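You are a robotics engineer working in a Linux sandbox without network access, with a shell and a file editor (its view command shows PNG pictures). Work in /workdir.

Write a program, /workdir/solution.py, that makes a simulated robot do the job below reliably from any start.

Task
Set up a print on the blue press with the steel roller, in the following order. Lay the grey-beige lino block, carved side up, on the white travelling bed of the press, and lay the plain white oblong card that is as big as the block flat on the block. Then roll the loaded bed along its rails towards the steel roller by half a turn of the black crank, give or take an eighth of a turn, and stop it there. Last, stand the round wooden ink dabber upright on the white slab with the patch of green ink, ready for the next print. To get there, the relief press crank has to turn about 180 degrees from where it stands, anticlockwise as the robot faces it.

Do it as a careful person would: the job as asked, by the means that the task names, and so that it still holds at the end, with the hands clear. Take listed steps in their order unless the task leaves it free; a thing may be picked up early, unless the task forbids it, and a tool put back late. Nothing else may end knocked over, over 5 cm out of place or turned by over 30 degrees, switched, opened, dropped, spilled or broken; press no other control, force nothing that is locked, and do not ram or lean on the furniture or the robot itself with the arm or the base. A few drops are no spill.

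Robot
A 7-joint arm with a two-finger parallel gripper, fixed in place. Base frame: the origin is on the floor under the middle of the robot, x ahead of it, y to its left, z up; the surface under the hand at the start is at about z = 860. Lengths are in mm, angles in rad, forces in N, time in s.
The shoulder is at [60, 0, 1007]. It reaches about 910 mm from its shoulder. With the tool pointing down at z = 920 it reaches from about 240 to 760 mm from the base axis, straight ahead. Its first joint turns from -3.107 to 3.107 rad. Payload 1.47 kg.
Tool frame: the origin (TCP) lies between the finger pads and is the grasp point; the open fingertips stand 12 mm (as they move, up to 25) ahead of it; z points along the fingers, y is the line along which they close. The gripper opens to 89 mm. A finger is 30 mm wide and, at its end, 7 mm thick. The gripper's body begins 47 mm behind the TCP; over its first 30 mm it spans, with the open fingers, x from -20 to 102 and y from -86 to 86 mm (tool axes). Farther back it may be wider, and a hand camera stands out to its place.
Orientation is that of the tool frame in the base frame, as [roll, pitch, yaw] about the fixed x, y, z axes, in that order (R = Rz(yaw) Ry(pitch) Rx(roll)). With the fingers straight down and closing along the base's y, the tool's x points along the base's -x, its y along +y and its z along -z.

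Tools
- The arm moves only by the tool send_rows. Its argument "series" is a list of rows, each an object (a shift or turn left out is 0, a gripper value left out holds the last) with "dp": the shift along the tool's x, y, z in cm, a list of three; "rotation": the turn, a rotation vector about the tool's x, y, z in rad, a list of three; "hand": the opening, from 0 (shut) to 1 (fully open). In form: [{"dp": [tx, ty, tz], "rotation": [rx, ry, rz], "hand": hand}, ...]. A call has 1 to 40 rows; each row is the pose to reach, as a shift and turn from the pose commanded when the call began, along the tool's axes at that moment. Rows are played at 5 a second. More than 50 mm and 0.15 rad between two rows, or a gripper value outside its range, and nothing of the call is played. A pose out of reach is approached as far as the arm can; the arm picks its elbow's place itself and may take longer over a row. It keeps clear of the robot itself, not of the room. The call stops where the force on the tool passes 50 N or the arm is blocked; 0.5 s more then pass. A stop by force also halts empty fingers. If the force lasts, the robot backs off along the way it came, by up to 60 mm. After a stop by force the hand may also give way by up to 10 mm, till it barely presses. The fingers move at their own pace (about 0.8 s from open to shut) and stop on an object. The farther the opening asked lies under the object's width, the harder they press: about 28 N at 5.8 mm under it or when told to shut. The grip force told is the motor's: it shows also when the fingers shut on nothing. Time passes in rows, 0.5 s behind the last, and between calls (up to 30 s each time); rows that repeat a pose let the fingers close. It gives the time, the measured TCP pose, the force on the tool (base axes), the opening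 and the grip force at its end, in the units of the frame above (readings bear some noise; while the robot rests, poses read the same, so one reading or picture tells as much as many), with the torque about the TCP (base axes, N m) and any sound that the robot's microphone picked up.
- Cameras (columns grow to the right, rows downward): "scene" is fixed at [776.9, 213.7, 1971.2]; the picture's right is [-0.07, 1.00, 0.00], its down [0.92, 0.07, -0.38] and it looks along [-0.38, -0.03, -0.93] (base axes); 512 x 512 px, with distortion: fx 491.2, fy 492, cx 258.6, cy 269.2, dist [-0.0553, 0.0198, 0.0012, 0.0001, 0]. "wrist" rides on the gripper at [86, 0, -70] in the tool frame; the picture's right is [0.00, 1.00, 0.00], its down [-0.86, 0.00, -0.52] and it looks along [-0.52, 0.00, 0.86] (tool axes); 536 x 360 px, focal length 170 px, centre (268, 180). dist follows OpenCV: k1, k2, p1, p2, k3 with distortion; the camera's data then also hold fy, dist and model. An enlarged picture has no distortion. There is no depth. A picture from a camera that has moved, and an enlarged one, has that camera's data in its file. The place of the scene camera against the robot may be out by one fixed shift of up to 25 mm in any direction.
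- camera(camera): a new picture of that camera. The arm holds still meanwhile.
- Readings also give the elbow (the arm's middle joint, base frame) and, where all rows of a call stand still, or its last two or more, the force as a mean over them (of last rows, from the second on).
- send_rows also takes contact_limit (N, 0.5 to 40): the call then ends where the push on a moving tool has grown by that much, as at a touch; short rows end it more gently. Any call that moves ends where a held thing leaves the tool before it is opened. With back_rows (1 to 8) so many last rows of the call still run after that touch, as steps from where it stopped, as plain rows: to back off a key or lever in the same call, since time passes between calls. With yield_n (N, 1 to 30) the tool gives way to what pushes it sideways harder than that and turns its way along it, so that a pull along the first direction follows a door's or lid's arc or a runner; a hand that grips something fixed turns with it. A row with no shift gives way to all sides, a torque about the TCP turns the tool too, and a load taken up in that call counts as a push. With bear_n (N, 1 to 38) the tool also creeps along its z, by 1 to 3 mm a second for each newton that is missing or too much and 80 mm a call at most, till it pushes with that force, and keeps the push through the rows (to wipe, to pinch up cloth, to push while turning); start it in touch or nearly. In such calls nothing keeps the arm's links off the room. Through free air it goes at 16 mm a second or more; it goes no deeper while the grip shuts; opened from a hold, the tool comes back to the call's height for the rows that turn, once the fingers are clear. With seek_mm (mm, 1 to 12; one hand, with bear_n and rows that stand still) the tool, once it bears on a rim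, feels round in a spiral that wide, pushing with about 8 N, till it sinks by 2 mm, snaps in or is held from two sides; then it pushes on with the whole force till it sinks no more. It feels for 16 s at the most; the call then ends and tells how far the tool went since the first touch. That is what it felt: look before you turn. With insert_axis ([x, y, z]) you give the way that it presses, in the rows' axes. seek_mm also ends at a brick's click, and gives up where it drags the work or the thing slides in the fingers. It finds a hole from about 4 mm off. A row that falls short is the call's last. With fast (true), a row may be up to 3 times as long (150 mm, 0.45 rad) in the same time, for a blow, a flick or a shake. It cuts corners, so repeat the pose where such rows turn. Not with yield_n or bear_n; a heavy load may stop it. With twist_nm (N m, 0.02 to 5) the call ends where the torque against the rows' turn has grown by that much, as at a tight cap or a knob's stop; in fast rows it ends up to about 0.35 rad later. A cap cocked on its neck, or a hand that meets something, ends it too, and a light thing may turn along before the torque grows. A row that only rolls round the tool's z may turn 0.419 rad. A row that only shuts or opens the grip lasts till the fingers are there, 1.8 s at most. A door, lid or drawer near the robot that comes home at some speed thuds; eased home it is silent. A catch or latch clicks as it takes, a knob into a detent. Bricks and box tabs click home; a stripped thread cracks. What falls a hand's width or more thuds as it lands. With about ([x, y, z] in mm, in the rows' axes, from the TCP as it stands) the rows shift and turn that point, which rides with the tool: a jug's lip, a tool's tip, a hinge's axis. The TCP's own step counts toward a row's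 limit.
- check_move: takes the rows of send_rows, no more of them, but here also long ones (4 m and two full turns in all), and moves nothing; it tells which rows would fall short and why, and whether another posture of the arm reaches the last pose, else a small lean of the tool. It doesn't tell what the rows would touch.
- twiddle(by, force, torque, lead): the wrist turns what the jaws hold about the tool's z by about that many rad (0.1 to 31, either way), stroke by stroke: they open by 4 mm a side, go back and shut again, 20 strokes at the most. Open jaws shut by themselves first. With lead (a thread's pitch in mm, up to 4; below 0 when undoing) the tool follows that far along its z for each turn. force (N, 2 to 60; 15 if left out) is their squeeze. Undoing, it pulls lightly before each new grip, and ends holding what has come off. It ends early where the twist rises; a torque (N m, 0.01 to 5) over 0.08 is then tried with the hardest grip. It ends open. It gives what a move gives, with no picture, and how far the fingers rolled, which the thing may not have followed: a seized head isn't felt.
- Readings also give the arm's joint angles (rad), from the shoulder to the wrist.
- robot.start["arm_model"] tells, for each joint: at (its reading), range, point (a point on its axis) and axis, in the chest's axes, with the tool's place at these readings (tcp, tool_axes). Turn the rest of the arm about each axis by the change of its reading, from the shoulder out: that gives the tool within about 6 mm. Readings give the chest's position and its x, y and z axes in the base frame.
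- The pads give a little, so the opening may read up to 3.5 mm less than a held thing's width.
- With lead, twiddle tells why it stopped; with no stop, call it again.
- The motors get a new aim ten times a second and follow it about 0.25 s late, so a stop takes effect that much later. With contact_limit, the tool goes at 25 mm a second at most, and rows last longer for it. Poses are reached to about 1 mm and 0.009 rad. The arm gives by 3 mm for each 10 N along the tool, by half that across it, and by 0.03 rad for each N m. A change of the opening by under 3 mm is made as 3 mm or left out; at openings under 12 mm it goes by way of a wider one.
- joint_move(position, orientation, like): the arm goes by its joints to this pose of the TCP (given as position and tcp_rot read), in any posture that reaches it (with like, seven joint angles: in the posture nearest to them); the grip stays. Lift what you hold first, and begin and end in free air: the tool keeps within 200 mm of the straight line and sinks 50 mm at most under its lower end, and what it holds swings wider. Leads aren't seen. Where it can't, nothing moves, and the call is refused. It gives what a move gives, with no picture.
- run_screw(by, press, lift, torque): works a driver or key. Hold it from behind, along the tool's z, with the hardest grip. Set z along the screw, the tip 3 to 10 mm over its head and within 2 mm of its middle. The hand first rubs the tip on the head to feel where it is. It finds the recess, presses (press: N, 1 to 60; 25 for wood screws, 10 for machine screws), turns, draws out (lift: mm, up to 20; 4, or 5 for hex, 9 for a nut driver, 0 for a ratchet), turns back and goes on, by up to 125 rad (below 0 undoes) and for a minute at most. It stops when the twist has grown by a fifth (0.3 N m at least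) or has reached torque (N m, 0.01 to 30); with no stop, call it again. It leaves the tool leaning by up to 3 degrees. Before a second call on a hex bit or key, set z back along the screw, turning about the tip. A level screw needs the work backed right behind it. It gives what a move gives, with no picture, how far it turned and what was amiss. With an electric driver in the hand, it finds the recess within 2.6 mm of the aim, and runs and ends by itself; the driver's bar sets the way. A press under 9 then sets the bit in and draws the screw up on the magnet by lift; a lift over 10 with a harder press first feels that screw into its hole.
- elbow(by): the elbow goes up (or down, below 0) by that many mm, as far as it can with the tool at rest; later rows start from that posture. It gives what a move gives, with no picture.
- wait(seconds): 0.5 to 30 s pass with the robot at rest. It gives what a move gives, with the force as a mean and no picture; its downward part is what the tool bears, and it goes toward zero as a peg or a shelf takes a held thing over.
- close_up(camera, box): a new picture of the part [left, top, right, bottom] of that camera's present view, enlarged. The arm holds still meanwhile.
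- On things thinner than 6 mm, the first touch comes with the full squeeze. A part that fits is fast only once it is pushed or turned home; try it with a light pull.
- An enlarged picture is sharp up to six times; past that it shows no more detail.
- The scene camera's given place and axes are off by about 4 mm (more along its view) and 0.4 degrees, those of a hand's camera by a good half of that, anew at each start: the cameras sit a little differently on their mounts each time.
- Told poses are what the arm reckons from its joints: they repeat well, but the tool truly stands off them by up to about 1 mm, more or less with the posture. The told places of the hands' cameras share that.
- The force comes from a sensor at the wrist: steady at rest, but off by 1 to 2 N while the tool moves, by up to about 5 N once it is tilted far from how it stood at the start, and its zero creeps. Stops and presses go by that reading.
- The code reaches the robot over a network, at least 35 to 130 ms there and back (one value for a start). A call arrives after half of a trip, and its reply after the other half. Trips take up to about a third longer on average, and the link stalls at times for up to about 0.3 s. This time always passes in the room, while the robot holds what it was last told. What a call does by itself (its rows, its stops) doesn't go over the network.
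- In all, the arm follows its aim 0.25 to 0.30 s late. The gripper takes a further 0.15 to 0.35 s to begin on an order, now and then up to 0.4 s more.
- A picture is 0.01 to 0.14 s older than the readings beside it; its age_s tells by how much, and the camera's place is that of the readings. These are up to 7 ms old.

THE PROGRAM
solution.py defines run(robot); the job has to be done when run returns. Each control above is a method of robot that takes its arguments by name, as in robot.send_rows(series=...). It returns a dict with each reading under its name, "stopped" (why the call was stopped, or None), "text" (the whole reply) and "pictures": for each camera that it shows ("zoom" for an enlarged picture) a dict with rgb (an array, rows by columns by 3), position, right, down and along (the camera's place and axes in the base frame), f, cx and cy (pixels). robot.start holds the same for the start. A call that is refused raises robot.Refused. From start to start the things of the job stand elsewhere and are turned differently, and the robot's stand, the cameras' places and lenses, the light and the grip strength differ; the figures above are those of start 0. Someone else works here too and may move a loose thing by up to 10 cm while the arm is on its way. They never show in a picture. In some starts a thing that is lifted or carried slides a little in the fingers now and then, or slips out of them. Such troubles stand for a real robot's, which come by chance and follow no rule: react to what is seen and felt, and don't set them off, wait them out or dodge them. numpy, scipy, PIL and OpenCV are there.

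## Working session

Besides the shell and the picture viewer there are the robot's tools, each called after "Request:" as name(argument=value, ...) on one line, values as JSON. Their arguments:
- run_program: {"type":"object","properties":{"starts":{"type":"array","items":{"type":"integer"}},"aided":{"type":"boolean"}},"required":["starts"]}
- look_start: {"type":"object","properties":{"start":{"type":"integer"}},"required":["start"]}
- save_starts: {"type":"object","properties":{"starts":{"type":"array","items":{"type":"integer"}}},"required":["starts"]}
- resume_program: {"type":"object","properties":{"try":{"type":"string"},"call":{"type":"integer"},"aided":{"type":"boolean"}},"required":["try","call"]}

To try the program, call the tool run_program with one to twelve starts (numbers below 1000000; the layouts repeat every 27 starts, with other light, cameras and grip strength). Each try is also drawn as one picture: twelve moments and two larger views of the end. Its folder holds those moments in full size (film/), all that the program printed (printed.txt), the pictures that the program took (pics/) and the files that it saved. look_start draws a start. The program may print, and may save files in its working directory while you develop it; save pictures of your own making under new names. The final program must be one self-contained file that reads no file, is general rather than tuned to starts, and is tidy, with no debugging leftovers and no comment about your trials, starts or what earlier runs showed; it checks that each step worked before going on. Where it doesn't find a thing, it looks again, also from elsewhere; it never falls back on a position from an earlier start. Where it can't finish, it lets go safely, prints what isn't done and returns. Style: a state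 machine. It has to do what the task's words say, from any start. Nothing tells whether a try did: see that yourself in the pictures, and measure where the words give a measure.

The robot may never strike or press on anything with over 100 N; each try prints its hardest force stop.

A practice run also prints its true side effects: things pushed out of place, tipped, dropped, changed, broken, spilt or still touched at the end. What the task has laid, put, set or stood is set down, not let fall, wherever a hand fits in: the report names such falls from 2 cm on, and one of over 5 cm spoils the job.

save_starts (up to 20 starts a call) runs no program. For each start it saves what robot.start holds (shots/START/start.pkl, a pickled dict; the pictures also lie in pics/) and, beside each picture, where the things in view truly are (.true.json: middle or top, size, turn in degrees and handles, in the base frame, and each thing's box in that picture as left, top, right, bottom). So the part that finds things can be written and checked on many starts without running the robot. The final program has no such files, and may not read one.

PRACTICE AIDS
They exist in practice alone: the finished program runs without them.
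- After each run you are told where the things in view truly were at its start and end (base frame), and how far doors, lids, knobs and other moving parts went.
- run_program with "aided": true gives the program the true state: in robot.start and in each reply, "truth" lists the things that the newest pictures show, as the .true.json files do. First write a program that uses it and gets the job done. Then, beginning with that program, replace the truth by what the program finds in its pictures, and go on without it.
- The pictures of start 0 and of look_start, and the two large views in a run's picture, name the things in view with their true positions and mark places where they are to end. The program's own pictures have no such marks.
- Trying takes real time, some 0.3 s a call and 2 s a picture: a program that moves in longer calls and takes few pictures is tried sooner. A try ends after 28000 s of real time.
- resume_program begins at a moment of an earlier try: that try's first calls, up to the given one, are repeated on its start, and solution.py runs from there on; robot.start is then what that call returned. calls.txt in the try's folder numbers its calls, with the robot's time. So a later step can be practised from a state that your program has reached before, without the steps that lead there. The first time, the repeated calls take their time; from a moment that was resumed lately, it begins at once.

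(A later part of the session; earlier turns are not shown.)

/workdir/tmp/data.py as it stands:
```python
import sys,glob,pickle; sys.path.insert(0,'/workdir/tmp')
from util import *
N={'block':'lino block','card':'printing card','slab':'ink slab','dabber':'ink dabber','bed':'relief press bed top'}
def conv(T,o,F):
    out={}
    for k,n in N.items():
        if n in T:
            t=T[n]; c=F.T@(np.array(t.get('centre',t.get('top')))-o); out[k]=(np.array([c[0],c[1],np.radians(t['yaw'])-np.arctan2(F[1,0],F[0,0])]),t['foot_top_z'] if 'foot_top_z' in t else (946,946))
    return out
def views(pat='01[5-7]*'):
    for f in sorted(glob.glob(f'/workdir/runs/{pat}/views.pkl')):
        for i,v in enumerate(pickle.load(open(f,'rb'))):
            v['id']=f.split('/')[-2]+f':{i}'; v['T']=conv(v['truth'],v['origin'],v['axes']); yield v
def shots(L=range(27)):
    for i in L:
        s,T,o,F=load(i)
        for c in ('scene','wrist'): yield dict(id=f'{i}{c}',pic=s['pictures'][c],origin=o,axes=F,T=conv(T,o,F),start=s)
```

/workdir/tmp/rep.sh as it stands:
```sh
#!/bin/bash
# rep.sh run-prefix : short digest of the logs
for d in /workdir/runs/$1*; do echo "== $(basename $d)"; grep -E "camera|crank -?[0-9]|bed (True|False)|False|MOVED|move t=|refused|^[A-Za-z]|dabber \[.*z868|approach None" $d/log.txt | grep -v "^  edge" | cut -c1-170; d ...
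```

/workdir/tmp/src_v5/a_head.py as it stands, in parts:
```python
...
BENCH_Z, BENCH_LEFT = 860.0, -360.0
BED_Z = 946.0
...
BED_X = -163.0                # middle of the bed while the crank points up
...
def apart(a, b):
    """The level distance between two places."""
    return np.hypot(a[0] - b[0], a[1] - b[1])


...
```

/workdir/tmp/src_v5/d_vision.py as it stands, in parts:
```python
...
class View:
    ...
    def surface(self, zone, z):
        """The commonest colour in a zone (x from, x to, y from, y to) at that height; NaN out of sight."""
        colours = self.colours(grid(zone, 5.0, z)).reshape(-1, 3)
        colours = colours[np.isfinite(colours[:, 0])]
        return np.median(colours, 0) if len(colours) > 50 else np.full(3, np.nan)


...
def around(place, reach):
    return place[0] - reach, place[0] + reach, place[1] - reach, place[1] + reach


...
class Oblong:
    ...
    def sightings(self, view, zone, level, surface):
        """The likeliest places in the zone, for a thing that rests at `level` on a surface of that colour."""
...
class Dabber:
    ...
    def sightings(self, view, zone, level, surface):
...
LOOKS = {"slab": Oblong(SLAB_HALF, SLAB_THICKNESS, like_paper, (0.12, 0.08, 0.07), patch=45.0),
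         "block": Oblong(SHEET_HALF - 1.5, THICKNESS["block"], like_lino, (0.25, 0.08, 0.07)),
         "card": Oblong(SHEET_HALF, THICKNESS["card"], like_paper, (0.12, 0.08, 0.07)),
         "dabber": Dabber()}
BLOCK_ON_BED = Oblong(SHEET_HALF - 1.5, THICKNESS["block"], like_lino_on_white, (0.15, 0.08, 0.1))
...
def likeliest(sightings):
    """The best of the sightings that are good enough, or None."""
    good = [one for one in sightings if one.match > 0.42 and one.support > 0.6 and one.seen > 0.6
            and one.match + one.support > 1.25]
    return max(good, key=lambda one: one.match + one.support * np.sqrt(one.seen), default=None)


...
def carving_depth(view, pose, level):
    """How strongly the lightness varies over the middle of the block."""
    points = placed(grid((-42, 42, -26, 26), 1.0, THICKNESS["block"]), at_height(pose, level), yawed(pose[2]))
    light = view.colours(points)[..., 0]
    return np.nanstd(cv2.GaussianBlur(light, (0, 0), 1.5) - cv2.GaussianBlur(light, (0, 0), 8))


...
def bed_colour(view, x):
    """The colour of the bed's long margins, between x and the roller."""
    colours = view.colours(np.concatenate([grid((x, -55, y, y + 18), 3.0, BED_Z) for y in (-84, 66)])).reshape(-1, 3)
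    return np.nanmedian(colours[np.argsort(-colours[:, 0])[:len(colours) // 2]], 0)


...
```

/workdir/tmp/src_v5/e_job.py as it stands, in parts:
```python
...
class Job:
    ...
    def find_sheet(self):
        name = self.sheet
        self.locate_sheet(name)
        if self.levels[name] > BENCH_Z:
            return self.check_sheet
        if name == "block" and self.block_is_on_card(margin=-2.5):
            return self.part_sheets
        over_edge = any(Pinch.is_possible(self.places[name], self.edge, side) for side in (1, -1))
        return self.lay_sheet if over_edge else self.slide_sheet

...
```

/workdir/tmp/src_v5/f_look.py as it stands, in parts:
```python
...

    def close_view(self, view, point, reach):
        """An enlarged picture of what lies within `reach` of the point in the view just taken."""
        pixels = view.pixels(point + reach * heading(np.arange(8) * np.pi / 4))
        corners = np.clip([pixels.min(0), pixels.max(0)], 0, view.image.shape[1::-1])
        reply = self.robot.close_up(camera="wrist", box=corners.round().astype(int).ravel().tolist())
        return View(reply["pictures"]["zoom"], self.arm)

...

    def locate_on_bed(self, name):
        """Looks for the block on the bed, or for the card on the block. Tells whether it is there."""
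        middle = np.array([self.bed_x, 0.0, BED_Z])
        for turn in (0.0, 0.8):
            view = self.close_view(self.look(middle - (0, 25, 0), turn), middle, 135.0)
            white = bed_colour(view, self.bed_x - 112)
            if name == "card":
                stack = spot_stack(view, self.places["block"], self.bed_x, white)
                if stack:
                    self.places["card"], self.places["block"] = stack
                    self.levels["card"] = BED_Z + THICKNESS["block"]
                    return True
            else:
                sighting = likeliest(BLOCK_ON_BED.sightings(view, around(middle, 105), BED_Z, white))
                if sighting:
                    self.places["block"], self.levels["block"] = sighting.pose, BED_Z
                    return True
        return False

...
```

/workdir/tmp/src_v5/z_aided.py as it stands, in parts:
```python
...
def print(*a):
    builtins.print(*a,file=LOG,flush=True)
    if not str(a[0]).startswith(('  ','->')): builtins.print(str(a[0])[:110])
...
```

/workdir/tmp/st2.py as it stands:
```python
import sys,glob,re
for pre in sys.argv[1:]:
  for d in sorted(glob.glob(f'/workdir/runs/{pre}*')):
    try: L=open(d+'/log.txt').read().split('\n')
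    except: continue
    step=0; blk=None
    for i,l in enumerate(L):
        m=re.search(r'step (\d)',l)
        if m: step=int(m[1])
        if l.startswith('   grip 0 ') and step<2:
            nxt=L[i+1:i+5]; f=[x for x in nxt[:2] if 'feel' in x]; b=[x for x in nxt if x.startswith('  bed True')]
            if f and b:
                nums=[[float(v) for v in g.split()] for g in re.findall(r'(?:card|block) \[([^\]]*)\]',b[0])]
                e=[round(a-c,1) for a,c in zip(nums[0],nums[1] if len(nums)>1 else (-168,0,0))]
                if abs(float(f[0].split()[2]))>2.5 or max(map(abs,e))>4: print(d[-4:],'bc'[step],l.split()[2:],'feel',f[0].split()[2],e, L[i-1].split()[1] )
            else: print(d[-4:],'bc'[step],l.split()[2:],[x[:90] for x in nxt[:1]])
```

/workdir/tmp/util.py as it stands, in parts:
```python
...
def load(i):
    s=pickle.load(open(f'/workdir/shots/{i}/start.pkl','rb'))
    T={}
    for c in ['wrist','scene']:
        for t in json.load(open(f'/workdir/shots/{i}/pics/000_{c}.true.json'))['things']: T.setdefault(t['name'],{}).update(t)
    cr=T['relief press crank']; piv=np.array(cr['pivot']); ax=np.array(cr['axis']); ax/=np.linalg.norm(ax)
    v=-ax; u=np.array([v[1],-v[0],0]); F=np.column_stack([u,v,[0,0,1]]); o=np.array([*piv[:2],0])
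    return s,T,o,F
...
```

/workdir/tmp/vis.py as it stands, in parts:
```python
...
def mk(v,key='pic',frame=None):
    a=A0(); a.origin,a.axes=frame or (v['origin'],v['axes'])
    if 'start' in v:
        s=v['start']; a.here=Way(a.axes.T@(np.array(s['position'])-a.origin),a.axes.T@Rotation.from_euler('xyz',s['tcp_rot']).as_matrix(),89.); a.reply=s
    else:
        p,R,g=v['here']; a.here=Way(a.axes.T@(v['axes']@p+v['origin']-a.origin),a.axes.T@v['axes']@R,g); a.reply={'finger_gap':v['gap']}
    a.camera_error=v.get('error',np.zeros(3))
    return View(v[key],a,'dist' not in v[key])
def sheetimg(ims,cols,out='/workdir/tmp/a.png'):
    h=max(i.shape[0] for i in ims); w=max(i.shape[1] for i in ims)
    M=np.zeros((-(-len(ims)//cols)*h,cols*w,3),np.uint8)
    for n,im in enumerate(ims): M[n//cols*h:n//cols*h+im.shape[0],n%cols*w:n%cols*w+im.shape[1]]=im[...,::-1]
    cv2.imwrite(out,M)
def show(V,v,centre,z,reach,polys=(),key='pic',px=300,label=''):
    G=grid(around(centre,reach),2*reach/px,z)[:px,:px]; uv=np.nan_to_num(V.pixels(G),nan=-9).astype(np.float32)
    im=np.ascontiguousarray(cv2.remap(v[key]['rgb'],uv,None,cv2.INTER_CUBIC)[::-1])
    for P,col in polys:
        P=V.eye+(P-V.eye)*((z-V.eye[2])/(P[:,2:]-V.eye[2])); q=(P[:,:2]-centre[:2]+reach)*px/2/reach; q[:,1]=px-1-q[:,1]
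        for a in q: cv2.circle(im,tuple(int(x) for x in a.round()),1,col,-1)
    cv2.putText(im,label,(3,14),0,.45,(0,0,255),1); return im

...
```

Request:
run_program(starts=[3035,3036,3037,3038,3039,3040,3041,3042,3043,3044,3045,3046])

```text
start 3035: the program ran to its end; ended at 332 s after 189 calls; force stops 0; side effects: none; picture: runs/047_start3035/film.png
truly, at the start (base frame, mm): lino block middle [638.0, 35.0, 863.0], turned 160.0 degrees; relief press bed top top [684.0, 334.0, 946.0], turned -45.0 degrees; printing card middle [502.0, 106.0, 860.0], turned -44.0 degrees; relief press crank middle [793.0, 213.0, 984.0], turned to 0.0 degrees (shut 0.0, open 667.0); ink dabber middle [540.0, 194.0, 907.0], turned 34.0 degrees; ink slab middle [730.0, -175.0, 864.0], turned 140.0 degrees
truly, at the end (base frame, mm): lino block middle [734.0, 281.0, 949.0], turned 141.0 degrees; relief press bed top top [746.0, 272.0, 946.0], turned -45.0 degrees; printing card middle [733.0, 281.0, 953.0], turned -40.0 degrees; relief press crank middle [793.0, 213.0, 976.0], turned to 179.7 degrees (shut 0.0, open 667.0); ink dabber middle [729.0, -172.0, 915.0], turned 24.0 degrees; ink slab middle [730.0, -175.0, 864.0], turned 140.0 degrees
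truly, parts that move: relief press crank turns from 0 (shut) to 667 (open) degrees: 0 at the start, 0 to 179.7 on the way, 179.7 at the end; relief press bed slides from 0 (shut) to 326 (open) mm: 0 at the start, 0 to 87.8 on the way, 87.8 at the end; tenth drying rack leaf turns from 0 (shut) to 40 (open) degrees: -0 at the start, -0 to -0 on the way, -0 at the end; ninth drying rack leaf turns from 0 (shut) to 40 (open) degrees: -0 at the start, -0 to -0 on the way, -0 at the end; eighth drying rack leaf turns from 0 (shut) to 40 (open) degrees: -0 at the start, -0 to -0 on the way, -0 at the end; seventh drying rack leaf turns from 0 (shut) to 40 (open) degrees: -0 at the start, -0 to -0 on the way, -0 at the end; lino drawer slides from 0 (shut) to 416 (open) mm: 0 at the start, 0 to 0 on the way, 0 at the end; card drawer slides from 0 (shut) to 416 (open) mm: 0 at the start, 0 to 0 on the way, 0 at the end
Done: the block and the card lie on the bed, the crank is turned and the dabber stands on the ink.
{'slide_1': 3}

start 3036: the program ran to its end; ended at 309 s after 173 calls; force stops 0; side effects: none; picture: runs/047_start3036/film.png
truly, at the start (base frame, mm): lino block middle [618.0, 52.0, 863.0], turned -9.0 degrees; relief press bed top top [684.0, 405.0, 946.0], turned -45.0 degrees; printing card middle [502.0, 177.0, 860.0], turned -44.0 degrees; relief press crank middle [793.0, 284.0, 984.0], turned to 0.0 degrees (shut 0.0, open 667.0); ink dabber middle [575.0, 225.0, 907.0], turned -84.0 degrees; ink slab middle [738.0, -92.0, 864.0], turned 4.0 degrees
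truly, at the end (base frame, mm): lino block middle [745.0, 346.0, 949.0], turned -47.0 degrees; relief press bed top top [747.0, 341.0, 946.0], turned -45.0 degrees; printing card middle [746.0, 345.0, 953.0], turned -48.0 degrees; relief press crank middle [793.0, 284.0, 976.0], turned to 183.9 degrees (shut 0.0, open 667.0); ink dabber middle [738.0, -91.0, 915.0], turned -87.0 degrees; ink slab middle [738.0, -92.0, 864.0], turned 4.0 degrees
truly, parts that move: relief press crank turns from 0 (shut) to 667 (open) degrees: 0 at the start, 0 to 183.9 on the way, 183.9 at the end; relief press bed slides from 0 (shut) to 326 (open) mm: 0 at the start, 0 to 89.9 on the way, 89.9 at the end; lino drawer slides from 0 (shut) to 416 (open) mm: 0 at the start, 0 to 0 on the way, 0 at the end; tenth drying rack leaf turns from 0 (shut) to 40 (open) degrees: -0 at the start, -0 to -0 on the way, -0 at the end; ninth drying rack leaf turns from 0 (shut) to 40 (open) degrees: -0 at the start, -0 to -0 on the way, -0 at the end; eighth drying rack leaf turns from 0 (shut) to 40 (open) degrees: -0 at the start, -0 to -0 on the way, -0 at the end; seventh drying rack leaf turns from 0 (shut) to 40 (open) degrees: -0 at the start, -0 to -0 on the way, -0 at the end; flower press platen slides from 0 (shut) to 33 (open) mm: 0 at the start, 0 to 0 on the way, 0 at the end
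Done: the block and the card lie on the bed, the crank is turned and the dabber stands on the ink.
{'slide_1': 2}

start 3037: the program ran to its end; ended at 403 s after 218 calls; force stops 0; side effects: none; picture: runs/047_start3037/film.png
truly, at the start (base frame, mm): lino block middle [491.0, 171.0, 863.0], turned -107.0 degrees; relief press bed top top [507.0, 440.0, 946.0], turned -45.0 degrees; printing card middle [325.0, 212.0, 860.0], turned -44.0 degrees; relief press crank middle [616.0, 319.0, 984.0], turned to 0.0 degrees (shut 0.0, open 667.0); ink dabber middle [203.0, 340.0, 907.0], turned 149.0 degrees; ink slab middle [523.0, -48.0, 864.0], turned 139.0 degrees
truly, at the end (base frame, mm): lino block middle [567.0, 385.0, 949.0], turned -46.0 degrees; relief press bed top top [570.0, 378.0, 946.0], turned -45.0 degrees; printing card middle [568.0, 384.0, 953.0], turned -46.0 degrees; relief press crank middle [616.0, 319.0, 976.0], turned to 180.9 degrees (shut 0.0, open 667.0); ink dabber middle [523.0, -48.0, 915.0], turned 148.0 degrees; ink slab middle [523.0, -48.0, 864.0], turned 139.0 degrees; cosmos blossom middle [742.0, -219.0, 862.0], turned 45.0 degrees
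truly, parts that move: relief press crank turns from 0 (shut) to 667 (open) degrees: 0 at the start, 0 to 180.9 on the way, 180.9 at the end; relief press bed slides from 0 (shut) to 326 (open) mm: 0 at the start, 0 to 88.4 on the way, 88.4 at the end; tenth drying rack leaf turns from 0 (shut) to 40 (open) degrees: -0 at the start, -0 to -0 on the way, -0 at the end; ninth drying rack leaf turns from 0 (shut) to 40 (open) degrees: -0 at the start, -0 to -0 on the way, -0 at the end; eighth drying rack leaf turns from 0 (shut) to 40 (open) degrees: -0 at the start, -0 to -0 on the way, -0 at the end; lino drawer slides from 0 (shut) to 416 (open) mm: 0 at the start, 0 to 0 on the way, 0 at the end; seventh drying rack leaf turns from 0 (shut) to 40 (open) degrees: -0 at the start, -0 to -0 on the way, -0 at the end; flower press platen slides from 0 (shut) to 33 (open) mm: 0 at the start, 0 to 0 on the way, 0 at the end
Done: the block and the card lie on the bed, the crank is turned and the dabber stands on the ink.
{'slide_0': 3, 'slide_1': 3}

start 3038: the program ran to its end; ended at 316 s after 188 calls; force stops 0; side effects: none; picture: runs/047_start3038/film.png
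truly, at the start (base frame, mm): lino block middle [458.0, 276.0, 863.0], turned 16.0 degrees; relief press bed top top [507.0, 582.0, 946.0], turned -45.0 degrees; printing card middle [325.0, 353.0, 860.0], turned -44.0 degrees; relief press crank middle [616.0, 461.0, 984.0], turned to 0.0 degrees (shut 0.0, open 667.0); ink dabber middle [217.0, 407.0, 907.0], turned -104.0 degrees; ink slab middle [551.0, 77.0, 864.0], turned 46.0 degrees
truly, at the end (base frame, mm): lino block middle [568.0, 522.0, 949.0], turned -46.0 degrees; relief press bed top top [570.0, 519.0, 946.0], turned -45.0 degrees; printing card middle [567.0, 523.0, 953.0], turned -46.0 degrees; relief press crank middle [617.0, 461.0, 976.0], turned to 183.0 degrees (shut 0.0, open 667.0); ink dabber middle [551.0, 77.0, 915.0], turned -125.0 degrees; ink slab middle [551.0, 77.0, 864.0], turned 46.0 degrees; cosmos blossom middle [742.0, -78.0, 862.0], turned 45.0 degrees; flower press screw middle [898.0, -7.0, 1033.0], turned to 0.0 degrees (shut 0.0, open 1440.0)
truly, parts that move: relief press crank turns from 0 (shut) to 667 (open) degrees: 0 at the start, 0 to 183 on the way, 183 at the end; relief press bed slides from 0 (shut) to 326 (open) mm: 0 at the start, 0 to 89.5 on the way, 89.5 at the end; lino drawer slides from 0 (shut) to 416 (open) mm: 0 at the start, 0 to 0 on the way, 0 at the end; tenth drying rack leaf turns from 0 (shut) to 40 (open) degrees: -0 at the start, -0 to -0 on the way, -0 at the end; ninth drying rack leaf turns from 0 (shut) to 40 (open) degrees: -0 at the start, -0 to -0 on the way, -0 at the end; eighth drying rack leaf turns from 0 (shut) to 40 (open) degrees: -0 at the start, -0 to -0 on the way, -0 at the end; flower press platen slides from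 0 (shut) to 33 (open) mm: 0 at the start, 0 to 0 on the way, 0 at the end; flower press screw turns from 0 (shut) to 1440 (open) degrees: 0 at the start, 0 to 0 on the way, 0 at the end
Done: the block and the card lie on the bed, the crank is turned and the dabber stands on the ink.
{'slide_0': 2, 'slide_1': 2}

start 3039: the program ran to its end; ended at 375 s after 211 calls; force stops 0; side effects: none; picture: runs/047_start3039/film.png
truly, at the start (base frame, mm): lino block middle [434.0, -294.0, 863.0], turned -95.0 degrees; relief press bed top top [670.0, -97.0, 946.0], turned -90.0 degrees; printing card middle [380.0, -130.0, 860.0], turned -89.0 degrees; relief press crank middle [662.0, -260.0, 984.0], turned to 0.0 degrees (shut 0.0, open 667.0); ink dabber middle [495.0, -106.0, 907.0], turned 19.0 degrees; ink slab middle [372.0, -468.0, 864.0], turned 174.0 degrees
truly, at the end (base frame, mm): lino block middle [672.0, -177.0, 949.0], turned -91.0 degrees; relief press bed top top [670.0, -182.0, 946.0], turned -90.0 degrees; printing card middle [671.0, -178.0, 953.0], turned -92.0 degrees; relief press crank middle [662.0, -260.0, 976.0], turned to 174.9 degrees (shut 0.0, open 667.0); ink dabber middle [373.0, -469.0, 915.0], turned 12.0 degrees; ink slab middle [372.0, -468.0, 864.0], turned 174.0 degrees; cosmos blossom middle [370.0, -730.0, 862.0], turned 0.0 degrees
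truly, parts that move: relief press crank turns from 0 (shut) to 667 (open) degrees: 0 at the start, 0 to 174.9 on the way, 174.9 at the end; relief press bed slides from 0 (shut) to 326 (open) mm: 0 at the start, 0 to 85.5 on the way, 85.5 at the end; tenth drying rack leaf turns from 0 (shut) to 40 (open) degrees: -0 at the start, -0 to -0 on the way, -0 at the end; ninth drying rack leaf turns from 0 (shut) to 40 (open) degrees: -0 at the start, -0 to -0 on the way, -0 at the end; eighth drying rack leaf turns from 0 (shut) to 40 (open) degrees: -0 at the start, -0 to -0 on the way, -0 at the end; lino drawer slides from 0 (shut) to 416 (open) mm: 0 at the start, 0 to 0 on the way, 0 at the end; seventh drying rack leaf turns from 0 (shut) to 40 (open) degrees: -0 at the start, -0 to -0 on the way, -0 at the end; card drawer slides from 0 (shut) to 416 (open) mm: 0 at the start, 0 to 0 on the way, 0 at the end
Done: the block and the card lie on the bed, the crank is turned and the dabber stands on the ink.
{'slide_0': 2, 'slide_1': 3}

start 3040: the program ran to its end; ended at 326 s after 188 calls; force stops 0; side effects: none; picture: runs/047_start3040/film.png
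truly, at the start (base frame, mm): lino block middle [372.0, 422.0, 863.0], turned 12.0 degrees; relief press bed top top [147.0, 670.0, 946.0], turned 0.0 degrees; printing card middle [180.0, 380.0, 860.0], turned 1.0 degrees; relief press crank middle [310.0, 662.0, 984.0], turned to 0.0 degrees (shut 0.0, open 667.0); ink dabber middle [59.0, 530.0, 907.0], turned -18.0 degrees; ink slab middle [558.0, 398.0, 864.0], turned 80.0 degrees; relief press bed middle [147.0, 670.0, 940.0], slid to 0.0 (shut 0.0, open 326.0)
truly, at the end (base frame, mm): lino block middle [231.0, 672.0, 949.0], turned -1.0 degrees; relief press bed top top [237.0, 670.0, 946.0], turned 0.0 degrees; printing card middle [231.0, 670.0, 953.0], turned -2.0 degrees; relief press crank middle [310.0, 662.0, 976.0], turned to 184.3 degrees (shut 0.0, open 667.0); ink dabber middle [559.0, 398.0, 915.0], turned -27.0 degrees; ink slab middle [558.0, 398.0, 864.0], turned 80.0 degrees; cosmos blossom middle [780.0, 370.0, 862.0], turned 90.0 degrees; flower press screw middle [840.0, 530.0, 1033.0], turned to 0.0 degrees (shut 0.0, open 1440.0)
truly, parts that move: relief press crank turns from 0 (shut) to 667 (open) degrees: 0 at the start, 0 to 184.3 on the way, 184.3 at the end; relief press bed slides from 0 (shut) to 326 (open) mm: 0 at the start, 0 to 90.1 on the way, 90.1 at the end; tenth drying rack leaf turns from 0 (shut) to 40 (open) degrees: -0 at the start, -0 to -0 on the way, -0 at the end; ninth drying rack leaf turns from 0 (shut) to 40 (open) degrees: -0 at the start, -0 to -0 on the way, -0 at the end; eighth drying rack leaf turns from 0 (shut) to 40 (open) degrees: -0 at the start, -0 to -0 on the way, -0 at the end; lino drawer slides from 0 (shut) to 416 (open) mm: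 0 at the start, 0 to 0 on the way, 0 at the end; flower press platen slides from 0 (shut) to 33 (open) mm: 0 at the start, 0 to 0 on the way, 0 at the end; seventh drying rack leaf turns from 0 (shut) to 40 (open) degrees: -0 at the start, -0 to -0 on the way, -0 at the end
Done: the block and the card lie on the bed, the crank is turned and the dabber stands on the ink.
{'slide_1': 2}

start 3041: the program ran to its end; ended at 306 s after 173 calls; force stops 0; side effects: none; picture: runs/047_start3041/film.png
truly, at the start (base frame, mm): lino block middle [586.0, 33.0, 863.0], turned -142.0 degrees; relief press bed top top [613.0, 405.0, 946.0], turned -45.0 degrees; printing card middle [431.0, 177.0, 860.0], turned -44.0 degrees; relief press crank middle [722.0, 284.0, 984.0], turned to 0.0 degrees (shut 0.0, open 667.0); ink dabber middle [413.0, 385.0, 907.0], turned -24.0 degrees; ink slab middle [692.0, -81.0, 864.0], turned 125.0 degrees
truly, at the end (base frame, mm): lino block middle [673.0, 345.0, 949.0], turned 133.0 degrees; relief press bed top top [676.0, 342.0, 946.0], turned -45.0 degrees; printing card middle [674.0, 344.0, 953.0], turned -48.0 degrees; relief press crank middle [723.0, 284.0, 976.0], turned to 181.8 degrees (shut 0.0, open 667.0); ink dabber middle [693.0, -81.0, 915.0], turned -26.0 degrees; ink slab middle [692.0, -81.0, 864.0], turned 125.0 degrees; cosmos blossom middle [848.0, -255.0, 862.0], turned 45.0 degrees; flower press screw middle [1004.0, -184.0, 1033.0], turned to 0.0 degrees (shut 0.0, open 1440.0)
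truly, parts that move: relief press crank turns from 0 (shut) to 667 (open) degrees: 0 at the start, 0 to 181.8 on the way, 181.8 at the end; relief press bed slides from 0 (shut) to 326 (open) mm: 0 at the start, 0 to 88.8 on the way, 88.8 at the end; tenth drying rack leaf turns from 0 (shut) to 40 (open) degrees: -0 at the start, -0 to -0 on the way, -0 at the end; ninth drying rack leaf turns from 0 (shut) to 40 (open) degrees: -0 at the start, -0 to -0 on the way, -0 at the end; eighth drying rack leaf turns from 0 (shut) to 40 (open) degrees: -0 at the start, -0 to -0 on the way, -0 at the end; flower press platen slides from 0 (shut) to 33 (open) mm: 0 at the start, 0 to 0 on the way, 0 at the end; lino drawer slides from 0 (shut) to 416 (open) mm: 0 at the start, 0 to 0 on the way, 0 at the end; seventh drying rack leaf turns from 0 (shut) to 40 (open) degrees: -0 at the start, -0 to -0 on the way, -0 at the end
Done: the block and the card lie on the bed, the crank is turned and the dabber stands on the ink.
{'slide_1': 2}

start 3042: the program ran to its end; ended at 394 s after 220 calls; force stops 0; side effects: none; picture: runs/047_start3042/film.png
truly, at the start (base frame, mm): lino block middle [303.0, -214.0, 863.0], turned -86.0 degrees; relief press bed top top [620.0, -47.0, 946.0], turned -90.0 degrees; printing card middle [330.0, -80.0, 860.0], turned -89.0 degrees; relief press crank middle [612.0, -210.0, 984.0], turned to 0.0 degrees (shut 0.0, open 667.0); ink dabber middle [438.0, 25.0, 907.0], turned -1.0 degrees; ink slab middle [360.0, -553.0, 864.0], turned -159.0 degrees
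truly, at the end (base frame, mm): lino block middle [621.0, -131.0, 949.0], turned -91.0 degrees; relief press bed top top [620.0, -134.0, 946.0], turned -90.0 degrees; printing card middle [621.0, -133.0, 953.0], turned -91.0 degrees; relief press crank middle [612.0, -210.0, 976.0], turned to 178.9 degrees (shut 0.0, open 667.0); ink dabber middle [359.0, -554.0, 915.0], turned -19.0 degrees; ink slab middle [360.0, -553.0, 864.0], turned -159.0 degrees; cosmos blossom middle [320.0, -680.0, 862.0], turned 0.0 degrees; flower press screw middle [480.0, -740.0, 1033.0], turned to 0.0 degrees (shut 0.0, open 1440.0); cosmos blossom middle [320.0, -750.0, 862.0], turned 0.0 degrees; flower press platen middle [480.0, -740.0, 926.0], slid to 0.0 (shut 0.0, open 33.0)
truly, parts that move: relief press crank turns from 0 (shut) to 667 (open) degrees: 0 at the start, 0 to 178.9 on the way, 178.9 at the end; relief press bed slides from 0 (shut) to 326 (open) mm: 0 at the start, 0 to 87.4 on the way, 87.4 at the end; tenth drying rack leaf turns from 0 (shut) to 40 (open) degrees: -0 at the start, -0 to -0 on the way, -0 at the end; ninth drying rack leaf turns from 0 (shut) to 40 (open) degrees: -0 at the start, -0 to -0 on the way, -0 at the end; eighth drying rack leaf turns from 0 (shut) to 40 (open) degrees: -0 at the start, -0 to -0 on the way, -0 at the end; flower press screw turns from 0 (shut) to 1440 (open) degrees: 0 at the start, 0 to 0 on the way, 0 at the end; flower press platen slides from 0 (shut) to 33 (open) mm: 0 at the start, 0 to 0 on the way, 0 at the end; lino drawer slides from 0 (shut) to 416 (open) mm: 0 at the start, 0 to 0 on the way, 0 at the end
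Done: the block and the card lie on the bed, the crank is turned and the dabber stands on the ink.
{'slide_0': 3, 'slide_1': 3}

start 3043: the program ran to its end; ended at 277 s after 158 calls; force stops 0; side effects: none; picture: runs/047_start3043/film.png
truly, at the start (base frame, mm): lino block middle [677.0, 60.0, 863.0], turned -21.0 degrees; relief press bed top top [719.0, 370.0, 946.0], turned -45.0 degrees; printing card middle [537.0, 141.0, 860.0], turned -44.0 degrees; relief press crank middle [829.0, 248.0, 984.0], turned to 0.0 degrees (shut 0.0, open 667.0); ink dabber middle [495.0, 342.0, 907.0], turned -99.0 degrees; ink slab middle [838.0, -49.0, 864.0], turned -46.0 degrees; tenth drying rack leaf middle [434.0, 688.0, 1065.0], turned to -0.0 degrees (shut 0.0, open 40.0)
truly, at the end (base frame, mm): lino block middle [777.0, 313.0, 949.0], turned -46.0 degrees; relief press bed top top [780.0, 308.0, 946.0], turned -45.0 degrees; printing card middle [780.0, 314.0, 953.0], turned -47.0 degrees; relief press crank middle [828.0, 249.0, 976.0], turned to 177.1 degrees (shut 0.0, open 667.0); ink dabber middle [838.0, -52.0, 915.0], turned -171.0 degrees; ink slab middle [838.0, -49.0, 864.0], turned -46.0 degrees
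truly, parts that move: relief press crank turns from 0 (shut) to 667 (open) degrees: 0 at the start, 0 to 177.1 on the way, 177.1 at the end; tenth drying rack leaf turns from 0 (shut) to 40 (open) degrees: -0 at the start, -0 to -0 on the way, -0 at the end; relief press bed slides from 0 (shut) to 326 (open) mm: 0 at the start, 0 to 86.6 on the way, 86.6 at the end; ninth drying rack leaf turns from 0 (shut) to 40 (open) degrees: -0 at the start, -0 to -0 on the way, -0 at the end; eighth drying rack leaf turns from 0 (shut) to 40 (open) degrees: -0 at the start, -0 to -0 on the way, -0 at the end; seventh drying rack leaf turns from 0 (shut) to 40 (open) degrees: -0 at the start, -0 to -0 on the way, -0 at the end; lino drawer slides from 0 (shut) to 416 (open) mm: 0 at the start, 0 to 0 on the way, 0 at the end; card drawer slides from 0 (shut) to 416 (open) mm: 0 at the start, 0 to 0 on the way, 0 at the end
Done: the block and the card lie on the bed, the crank is turned and the dabber stands on the ink.
{}

start 3044: the program ran to its end; ended at 319 s after 174 calls; force stops 0; side effects: none; picture: runs/047_start3044/film.png
truly, at the start (base frame, mm): lino block middle [510.0, 8.0, 863.0], turned -144.0 degrees; relief press bed top top [578.0, 370.0, 946.0], turned -45.0 degrees; printing card middle [396.0, 141.0, 860.0], turned -44.0 degrees; relief press crank middle [687.0, 249.0, 984.0], turned to 0.0 degrees (shut 0.0, open 667.0); ink dabber middle [356.0, 394.0, 907.0], turned 123.0 degrees; ink slab middle [661.0, -118.0, 864.0], turned 163.0 degrees
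truly, at the end (base frame, mm): lino block middle [636.0, 315.0, 949.0], turned 134.0 degrees; relief press bed top top [640.0, 308.0, 946.0], turned -45.0 degrees; printing card middle [637.0, 313.0, 953.0], turned -47.0 degrees; relief press crank middle [687.0, 249.0, 976.0], turned to 179.8 degrees (shut 0.0, open 667.0); ink dabber middle [662.0, -118.0, 915.0], turned 42.0 degrees; ink slab middle [661.0, -118.0, 864.0], turned 163.0 degrees; cosmos blossom middle [813.0, -290.0, 862.0], turned 45.0 degrees; flower press screw middle [969.0, -219.0, 1033.0], turned to 0.0 degrees (shut 0.0, open 1440.0)
truly, parts that move: relief press crank turns from 0 (shut) to 667 (open) degrees: 0 at the start, 0 to 179.8 on the way, 179.8 at the end; relief press bed slides from 0 (shut) to 326 (open) mm: 0 at the start, 0 to 87.9 on the way, 87.9 at the end; tenth drying rack leaf turns from 0 (shut) to 40 (open) degrees: -0 at the start, -0 to -0 on the way, -0 at the end; ninth drying rack leaf turns from 0 (shut) to 40 (open) degrees: -0 at the start, -0 to -0 on the way, -0 at the end; eighth drying rack leaf turns from 0 (shut) to 40 (open) degrees: -0 at the start, -0 to -0 on the way, -0 at the end; flower press platen slides from 0 (shut) to 33 (open) mm: 0 at the start, 0 to 0 on the way, 0 at the end; lino drawer slides from 0 (shut) to 416 (open) mm: 0 at the start, 0 to 0 on the way, 0 at the end; seventh drying rack leaf turns from 0 (shut) to 40 (open) degrees: -0 at the start, -0 to -0 on the way, -0 at the end
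Done: the block and the card lie on the bed, the crank is turned and the dabber stands on the ink.
{'slide_1': 2}

start 3045: the program ran to its end; ended at 286 s after 159 calls; force stops 0; side effects: none; picture: runs/047_start3045/film.png
truly, at the start (base frame, mm): lino block middle [535.0, 33.0, 863.0], turned -131.0 degrees; relief press bed top top [613.0, 334.0, 946.0], turned -45.0 degrees; printing card middle [431.0, 106.0, 860.0], turned -44.0 degrees; relief press crank middle [722.0, 213.0, 984.0], turned to 0.0 degrees (shut 0.0, open 667.0); ink dabber middle [419.0, 380.0, 907.0], turned -107.0 degrees; ink slab middle [783.0, -149.0, 864.0], turned -70.0 degrees
truly, at the end (base frame, mm): relief press bed top top [674.0, 273.0, 946.0], turned -45.0 degrees; printing card middle [673.0, 278.0, 953.0], turned -46.0 degrees; relief press crank middle [722.0, 213.0, 976.0], turned to 177.1 degrees (shut 0.0, open 667.0); ink dabber middle [786.0, -148.0, 915.0], turned 106.0 degrees; ink slab middle [783.0, -149.0, 864.0], turned -70.0 degrees; cosmos blossom middle [848.0, -325.0, 862.0], turned 45.0 degrees
truly, parts that move: relief press crank turns from 0 (shut) to 667 (open) degrees: 0 at the start, 0 to 177.1 on the way, 177.1 at the end; relief press bed slides from 0 (shut) to 326 (open) mm: 0 at the start, 0 to 86.5 on the way, 86.5 at the end; tenth drying rack leaf turns from 0 (shut) to 40 (open) degrees: -0 at the start, -0 to -0 on the way, -0 at the end; ninth drying rack leaf turns from 0 (shut) to 40 (open) degrees: -0 at the start, -0 to -0 on the way, -0 at the end; eighth drying rack leaf turns from 0 (shut) to 40 (open) degrees: -0 at the start, -0 to -0 on the way, -0 at the end; lino drawer slides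 from 0 (shut) to 416 (open) mm: 0 at the start, 0 to 0 on the way, 0 at the end; card drawer slides from 0 (shut) to 416 (open) mm: 0 at the start, 0 to 0 on the way, 0 at the end; seventh drying rack leaf turns from 0 (shut) to 40 (open) degrees: -0 at the start, -0 to -0 on the way, -0 at the end
Done: the block and the card lie on the bed, the crank is turned and the dabber stands on the ink.
{}

start 3046: the program ran to its end; ended at 292 s after 158 calls; force stops 0; side effects: none; picture: runs/047_start3046/film.png
truly, at the start (base frame, mm): lino block middle [566.0, 42.0, 863.0], turned 45.0 degrees; relief press bed top top [648.0, 370.0, 946.0], turned -45.0 degrees; printing card middle [467.0, 141.0, 860.0], turned -44.0 degrees; relief press crank middle [758.0, 248.0, 984.0], turned to 0.0 degrees (shut 0.0, open 667.0); ink dabber middle [423.0, 290.0, 907.0], turned -71.0 degrees; ink slab middle [809.0, -214.0, 864.0], turned 110.0 degrees
truly, at the end (base frame, mm): lino block middle [709.0, 313.0, 949.0], turned -46.0 degrees; relief press bed top top [710.0, 308.0, 946.0], turned -45.0 degrees; printing card middle [709.0, 313.0, 953.0], turned -47.0 degrees; relief press crank middle [758.0, 249.0, 976.0], turned to 179.1 degrees (shut 0.0, open 667.0); ink dabber middle [810.0, -213.0, 915.0], turned -82.0 degrees; ink slab middle [809.0, -214.0, 864.0], turned 110.0 degrees; cosmos blossom middle [884.0, -290.0, 862.0], turned 45.0 degrees
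truly, parts that move: relief press crank turns from 0 (shut) to 667 (open) degrees: 0 at the start, 0 to 179.1 on the way, 179.1 at the end; relief press bed slides from 0 (shut) to 326 (open) mm: 0 at the start, 0 to 87.5 on the way, 87.5 at the end; tenth drying rack leaf turns from 0 (shut) to 40 (open) degrees: -0 at the start, -0 to -0 on the way, -0 at the end; ninth drying rack leaf turns from 0 (shut) to 40 (open) degrees: -0 at the start, -0 to -0 on the way, -0 at the end; eighth drying rack leaf turns from 0 (shut) to 40 (open) degrees: -0 at the start, -0 to -0 on the way, -0 at the end; seventh drying rack leaf turns from 0 (shut) to 40 (open) degrees: -0 at the start, -0 to -0 on the way, -0 at the end; flower press platen slides from 0 (shut) to 33 (open) mm: 0 at the start, 0 to 0 on the way, 0 at the end; lino drawer slides from 0 (shut) to 416 (open) mm: 0 at the start, 0 to 0 on the way, 0 at the end
Done: the block and the card lie on the bed, the crank is turned and the dabber stands on the ink.
{}
```

```bash
cd /workdir; python tmp/st2.py 047; bash tmp/rep.sh 047 | grep -E "==|False|MOVED|move t=|refused|None|^[a-z]" | head -70; cp solution.py tmp/sol_047.py
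```

```text
3035 b ['5.5', '26.9'] feel 17.9 [-8.6, -2.5, 6.0] 14/16
3040 c ['0.8', '23.1'] feel 3.6 [3.9, -0.9, -2.0] 9/16
3044 b ['5.6', '26.5'] feel 2.6 [-3.1, 2.5, -1.0] 13/16
== 047_start3035
== 047_start3036
== 047_start3037
== 047_start3038
== 047_start3039
  MOVED card [-129.5 -289.6    0.9] z860
== 047_start3040
== 047_start3041
== 047_start3042
  MOVED block [   4.6 -315.7    3.9] z860
== 047_start3043
   approach None/42 q [ 0.5 -0.4  0.   2.   0.1  1.3 -0.3]
== 047_start3044
== 047_start3045
== 047_start3046
   approach None/42 q [ 0.4 -0.6  0.   2.1  0.1  1.4 -0.3]
```

```bash
cd /workdir; cat > tmp/t1.py <<'E'
import glob,pickle,os
for d in sorted(glob.glob('/workdir/runs/0[34]*')):
    if not os.path.exists(d+'/views.pkl'): continue
    try: V=pickle.load(open(d+'/views.pkl','rb'))
    except Exception as e: continue
    t=[(i,v['truth']['lino block']['tilt']) for i,v in enumerate(V) if 'lino block' in v['truth'] and v['truth']['lino block']['tilt']>3 and v['calls'][0]=='view' and 'look' in v['calls']]
    if t: print(d[-13:],t)
E
python tmp/t1.py; cat tmp/vis.py; sed -n 1,60p tmp/bench.py
```

```text
031_start2026 [(13, 170), (14, 170), (15, 170), (16, 170), (17, 170), (18, 170), (19, 170), (20, 170), (21, 170), (22, 170), (23, 170), (24, 170), (25, 170), (26, 170), (27, 170), (28, 170), (29, 170), (30, 170), (31, 170), (32, 170), (33, 170), (34, 170), (35, 170), (36, 170)]
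031_start2036 [(14, 168), (15, 168), (16, 168), (17, 168), (18, 168), (19, 168), (20, 168), (21, 168), (22, 168)]
031_start2038 [(18, 90), (19, 90), (20, 90), (21, 90), (22, 90), (23, 90), (24, 90)]
046_start2051 [(6, 179), (7, 179), (8, 179), (9, 179), (10, 180), (11, 180), (12, 180), (13, 180), (14, 180), (15, 180), (16, 180), (17, 180)]
import sys; sys.path.insert(0,'/workdir/tmp')
from data import *
exec(''.join(open(f'/workdir/src/{f}.py').read() for f in ['a_head','b_arm','c_slide','d_vision']))
class A0: pass
def mk(v,key='pic',frame=None):
    a=A0(); a.origin,a.axes=frame or (v['origin'],v['axes'])
    if 'start' in v:
        s=v['start']; a.here=Way(a.axes.T@(np.array(s['position'])-a.origin),a.axes.T@Rotation.from_euler('xyz',s['tcp_rot']).as_matrix(),89.); a.reply=s
    else:
        p,R,g=v['here']; a.here=Way(a.axes.T@(v['axes']@p+v['origin']-a.origin),a.axes.T@v['axes']@R,g); a.reply={'finger_gap':v['gap']}
    a.camera_error=v.get('error',np.zeros(3))
    return View(v[key],a,'dist' not in v[key])
def sheetimg(ims,cols,out='/workdir/tmp/a.png'):
    h=max(i.shape[0] for i in ims); w=max(i.shape[1] for i in ims)
    M=np.zeros((-(-len(ims)//cols)*h,cols*w,3),np.uint8)
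    for n,im in enumerate(ims): M[n//cols*h:n//cols*h+im.shape[0],n%cols*w:n%cols*w+im.shape[1]]=im[...,::-1]
    cv2.imwrite(out,M)
def show(V,v,centre,z,reach,polys=(),key='pic',px=300,label=''):
    G=grid(around(centre,reach),2*reach/px,z)[:px,:px]; uv=np.nan_to_num(V.pixels(G),nan=-9).astype(np.float32)
    im=np.ascontiguousarray(cv2.remap(v[key]['rgb'],uv,None,cv2.INTER_CUBIC)[::-1])
    for P,col in polys:
        P=V.eye+(P-V.eye)*((z-V.eye[2])/(P[:,2:]-V.eye[2])); q=(P[:,:2]-centre[:2]+reach)*px/2/reach; q[:,1]=px-1-q[:,1]
        for a in q: cv2.circle(im,tuple(int(x) for x in a.round()),1,col,-1)
    cv2.putText(im,label,(3,14),0,.45,(0,0,255),1); return im

def trueframe(run):
    V=pickle.load(open(f'/workdir/runs/{run}/views.pkl','rb'))
    for v in V:
        t=v['truth'].get('relief press crank')
        if t:
            y=-np.array(t['axis']); y[2]=0; y/=np.linalg.norm(y); F=np.column_stack([np.cross(y,UP),y,UP])
            return t,np.array([*t['pivot'][:2],0.]),F
def rect(V,v,zone,z,step=0.5,key='pic'):
    G=grid(zone,step,z); uv=np.nan_to_num(V.pixels(G),nan=-9).astype(np.float32)
    return np.ascontiguousarray(cv2.remap(v[key]['rgb'],uv,None,cv2.INTER_CUBIC)[::-1])
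import os; os.environ['OMP_NUM_THREADS']='1'
from vis import *
import multiprocessing as mp
cv2.setNumThreads(1)
if len(sys.argv)>2: exec(open(sys.argv[2]).read())
names=sys.argv[1].split(',')
def items():
    for i in [*range(27),*range(4000,4160)]:
        try: s,T,o,F=load(i)
        except KeyError: continue
        yield dict(id=f'{i}',pic=s['pictures']['wrist'],origin=o,axes=F,T=conv(T,o,F),start=s,error=np.zeros(6))
    for pat in('02[0-3]*','030*'):
        for v in views(pat):
            if ('locate_on_bench' in v['calls'] or v['calls'][:3]==['view','look','survey_bench']) and len(v['error'])==6: yield v
    for v in views('035_start3031'):
        if int(v['id'].split(':')[1])>5: v['T']={'block':(np.array([10,-344.5,rad(-4)]),(860,866))}; v['only']=1; yield v
L=list(items())
def one(k):
    v=L[k]; W=mk(v)
    if os.environ.get('STRESS'):
        g=np.random.default_rng(k); f=cv2.resize(g.normal(size=(5,7)).astype(np.float32),W.image.shape[1::-1],interpolation=cv2.INTER_CUBIC)
        W.image=(W.image*np.float32([g.uniform(.85,1.15),g.uniform(.75,1.15),1])+f[...,None]*np.float32([.09,g.normal()*.025,g.normal()*.006])).astype(np.float32)
    wood=W.surface((BENCH_LEFT + 10, 430, -350, -125), BENCH_Z); out=[]
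    for n in names:
        T=v['T'].get(n); on=T is not None and T[1][0]<862
        if T is None and ('start' in v or 'only' in v): continue
        vis=on and apart(T[0],W.eye)<1.15*(W.eye[2]-860) and np.isfinite(W.colours(outline(T[0],(65,55) if n!='dabber' else (25,25),862.)[None])).all()
        if n=='dabber' and vis:
            # hidden by the press?
            vis=W.eye[1]<T[0][1]+40 and apart(T[0],W.eye)>30
        if not np.isfinite(wood).all(): continue
        S=list(LOOKS[n].sightings(W,(BENCH_LEFT+12,420,-400,-40),BENCH_Z,wood)); taken=furniture(-380.)
        if n!='slab' and 'slab' in v['T']: taken.append(standing(v['T']['slab'][0],SLAB_HALF,BENCH_Z,8))
        s=likeliest(o for o in S if clearance(taken,at_height(o.pose,BENCH_Z))>0)
        if s and apart(s.pose,W.eye)>1.3*(W.eye[2]-860): s=None
        good=s is not None and on and apart(s.pose,T[0])<(15 if 'start' in v else 7)
        near=min(S,key=lambda o:apart(o.pose,T[0])) if on else None
        out.append((n,v['id'],vis,'ok' if good else 'wrong' if s else 'none',s or near,apart((s or near).pose,T[0]) if on else -1))
    return out
with mp.Pool() as P: R=sum(P.map(one,range(len(L))),[])
for n in names:
    r=[x for x in R if x[0]==n]; v=[x for x in r if x[2]]; ok=[x for x in v if x[3]=='ok']
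    print(n,'visible',len(v),'ok',len(ok),'run-view misses',sum(':' in x[1] and x[3]!='ok' for x in v),'wrong',sum(x[3]=='wrong' for x in r),'match q',np.quantile([x[4].match for x in ok],[0,.01,.05,.5]).round(2),'support q',np.quantile([x[4].support for x in ok],[0,.01,.05,.5]).round(2),'err',np.quantile([x[5] for x in ok if ':' in x[1]],[.5,.95,1]).round(1))
    bad=[x for x in r if x[3]=='wrong' or x[2] and x[3]!='ok']
    for x in [b for b in bad if b[3]=='wrong' or ':' in b[1] or b[4].match<.5 or b[5]>11][:10]: print('  ',x[1],x[3],x[2],x[4].pose[:2].round(),'d %.0f m %.2f s %.2f seen %.2f'%(x[5],*x[4][1:]))
```

```bash
cd /workdir/tmp; cat > t2.py <<'E'
import os; os.environ['OMP_NUM_THREADS']='1'
from vis import *
import glob,multiprocessing as mp
cv2.setNumThreads(1)
def one(d):
    out=[]
    try: V=pickle.load(open(d+'/views.pkl','rb'))
    except: return out
    for i,v in enumerate(V):
        if v['step']!=0 or len(v.get('error',[]))!=6: continue
        t=v['truth'].get('lino block'); tilt=t['tilt'] if t else None
        if 'locate_on_bench' in v['calls'] and 'locate_sheet' in v['calls']:
            W=mk(v); wood=W.surface((BENCH_LEFT + 10, 430, -350, -125), BENCH_Z)
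            if not np.isfinite(wood).all(): continue
            s=likeliest(LOOKS['block'].sightings(W,(BENCH_LEFT+12,420,-400,-40),BENCH_Z,wood)); lv=BENCH_Z
            if not s or apart(s.pose,W.eye)>150: continue
        elif 'locate_on_bed' in v['calls'] and v['calls'][0]=='close_view':
            W=mk(v); white=bed_colour(W,BED_X-112); lv=BED_Z
            s=likeliest(BLOCK_ON_BED.sightings(W, around((BED_X,0), 105), BED_Z, white))
            if not s: continue
        else: continue
        out.append((d[-13:],i,lv,tilt,float(carving_depth(W,s.pose,lv)),show(W,v,s.pose,lv+6,80,px=160)))
    return out
with mp.Pool() as P: R=sum(P.map(one,sorted(glob.glob('/workdir/runs/03[015]*')+glob.glob('/workdir/runs/04[67]*'))),[])
pickle.dump(R,open('carv.pkl','wb'))
for lv in (BENCH_Z,BED_Z):
    r=sorted([x for x in R if x[2]==lv],key=lambda x:x[4]); print(lv,len(r),np.quantile([x[4] for x in r],[0,.05,.25,.5,1]).round(3))
    print([(x[0],x[1],x[3],round(x[4],3)) for x in r[:24]])
r=sorted([x for x in R if x[2]==BENCH_Z],key=lambda x:x[4]); r2=sorted([x for x in R if x[2]==BED_Z],key=lambda x:x[4])
ims=[]
for x in r[:26]+r[-2:]+r2[:5]+r2[-2:]:
    im=x[5].copy(); cv2.putText(im,f'{x[4]:.3f} {x[3]}',(3,14),0,.45,(0,0,255),1); ims.append(im)
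sheetimg(ims,7)
E
python t2.py 2>&1 | grep -v Warn
```

```text
860.0 179 [0.01 0.01 0.07 0.07 0.09]
[('046_start2051', 7, 179, 0.007), ('046_start2051', 8, 179, 0.007), ('046_start2051', 9, 179, 0.008), ('031_start2026', 18, 170, 0.01), ('031_start2026', 27, 170, 0.01), ('031_start2026', 33, 170, 0.01), ('031_start2026', 21, 170, 0.01), ('031_start2026', 30, 170, 0.011), ('031_start2026', 15, 170, 0.011), ('031_start2026', 24, 170, 0.011), ('031_start2026', 36, 170, 0.011), ('046_start2051', 10, 180, 0.019), ('046_start2051', 13, 180, 0.026), ('046_start2051', 14, 180, 0.026), ('046_start2051', 15, 180, 0.026), ('046_start2051', 12, 180, 0.027), ('046_start2051', 11, 180, 0.027), ('046_start2051', 17, 180, 0.027), ('046_start2051', 16, 180, 0.031), ('035_start3029', 10, None, 0.054), ('031_start2038', 14, 0, 0.059), ('031_start2038', 16, 0, 0.059), ('047_start3036', 10, None, 0.062), ('047_start3036', 8, None, 0.065)]
946.0 35 [0.08 0.08 0.08 0.08 0.09]
[('047_start3036', 13, None, 0.076), ('047_start3040', 13, None, 0.078), ('035_start3025', 21, None, 0.079), ('035_start3032', 13, None, 0.079), ('035_start3034', 13, None, 0.08), ('035_start3030', 14, None, 0.08), ('035_start3033', 15, None, 0.08), ('030_start2013', 14, 0, 0.08), ('030_start2005', 12, 0, 0.081), ('047_start3044', 13, None, 0.081), ('035_start3023', 15, None, 0.081), ('035_start3029', 13, None, 0.082), ('035_start3027', 15, None, 0.082), ('035_start3024', 15, None, 0.082), ('047_start3046', 13, None, 0.082), ('047_start3035', 13, None, 0.082), ('030_start2001', 14, 0, 0.082), ('030_start2003', 14, 0, 0.082), ('035_start3026', 13, None, 0.082), ('030_start2011', 18, 0, 0.082), ('035_start3028', 13, None, 0.082), ('047_start3045', 13, None, 0.083), ('030_start1122', 14, 0, 0.083), ('s/030_start46', 18, 0,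 0.083)]
```

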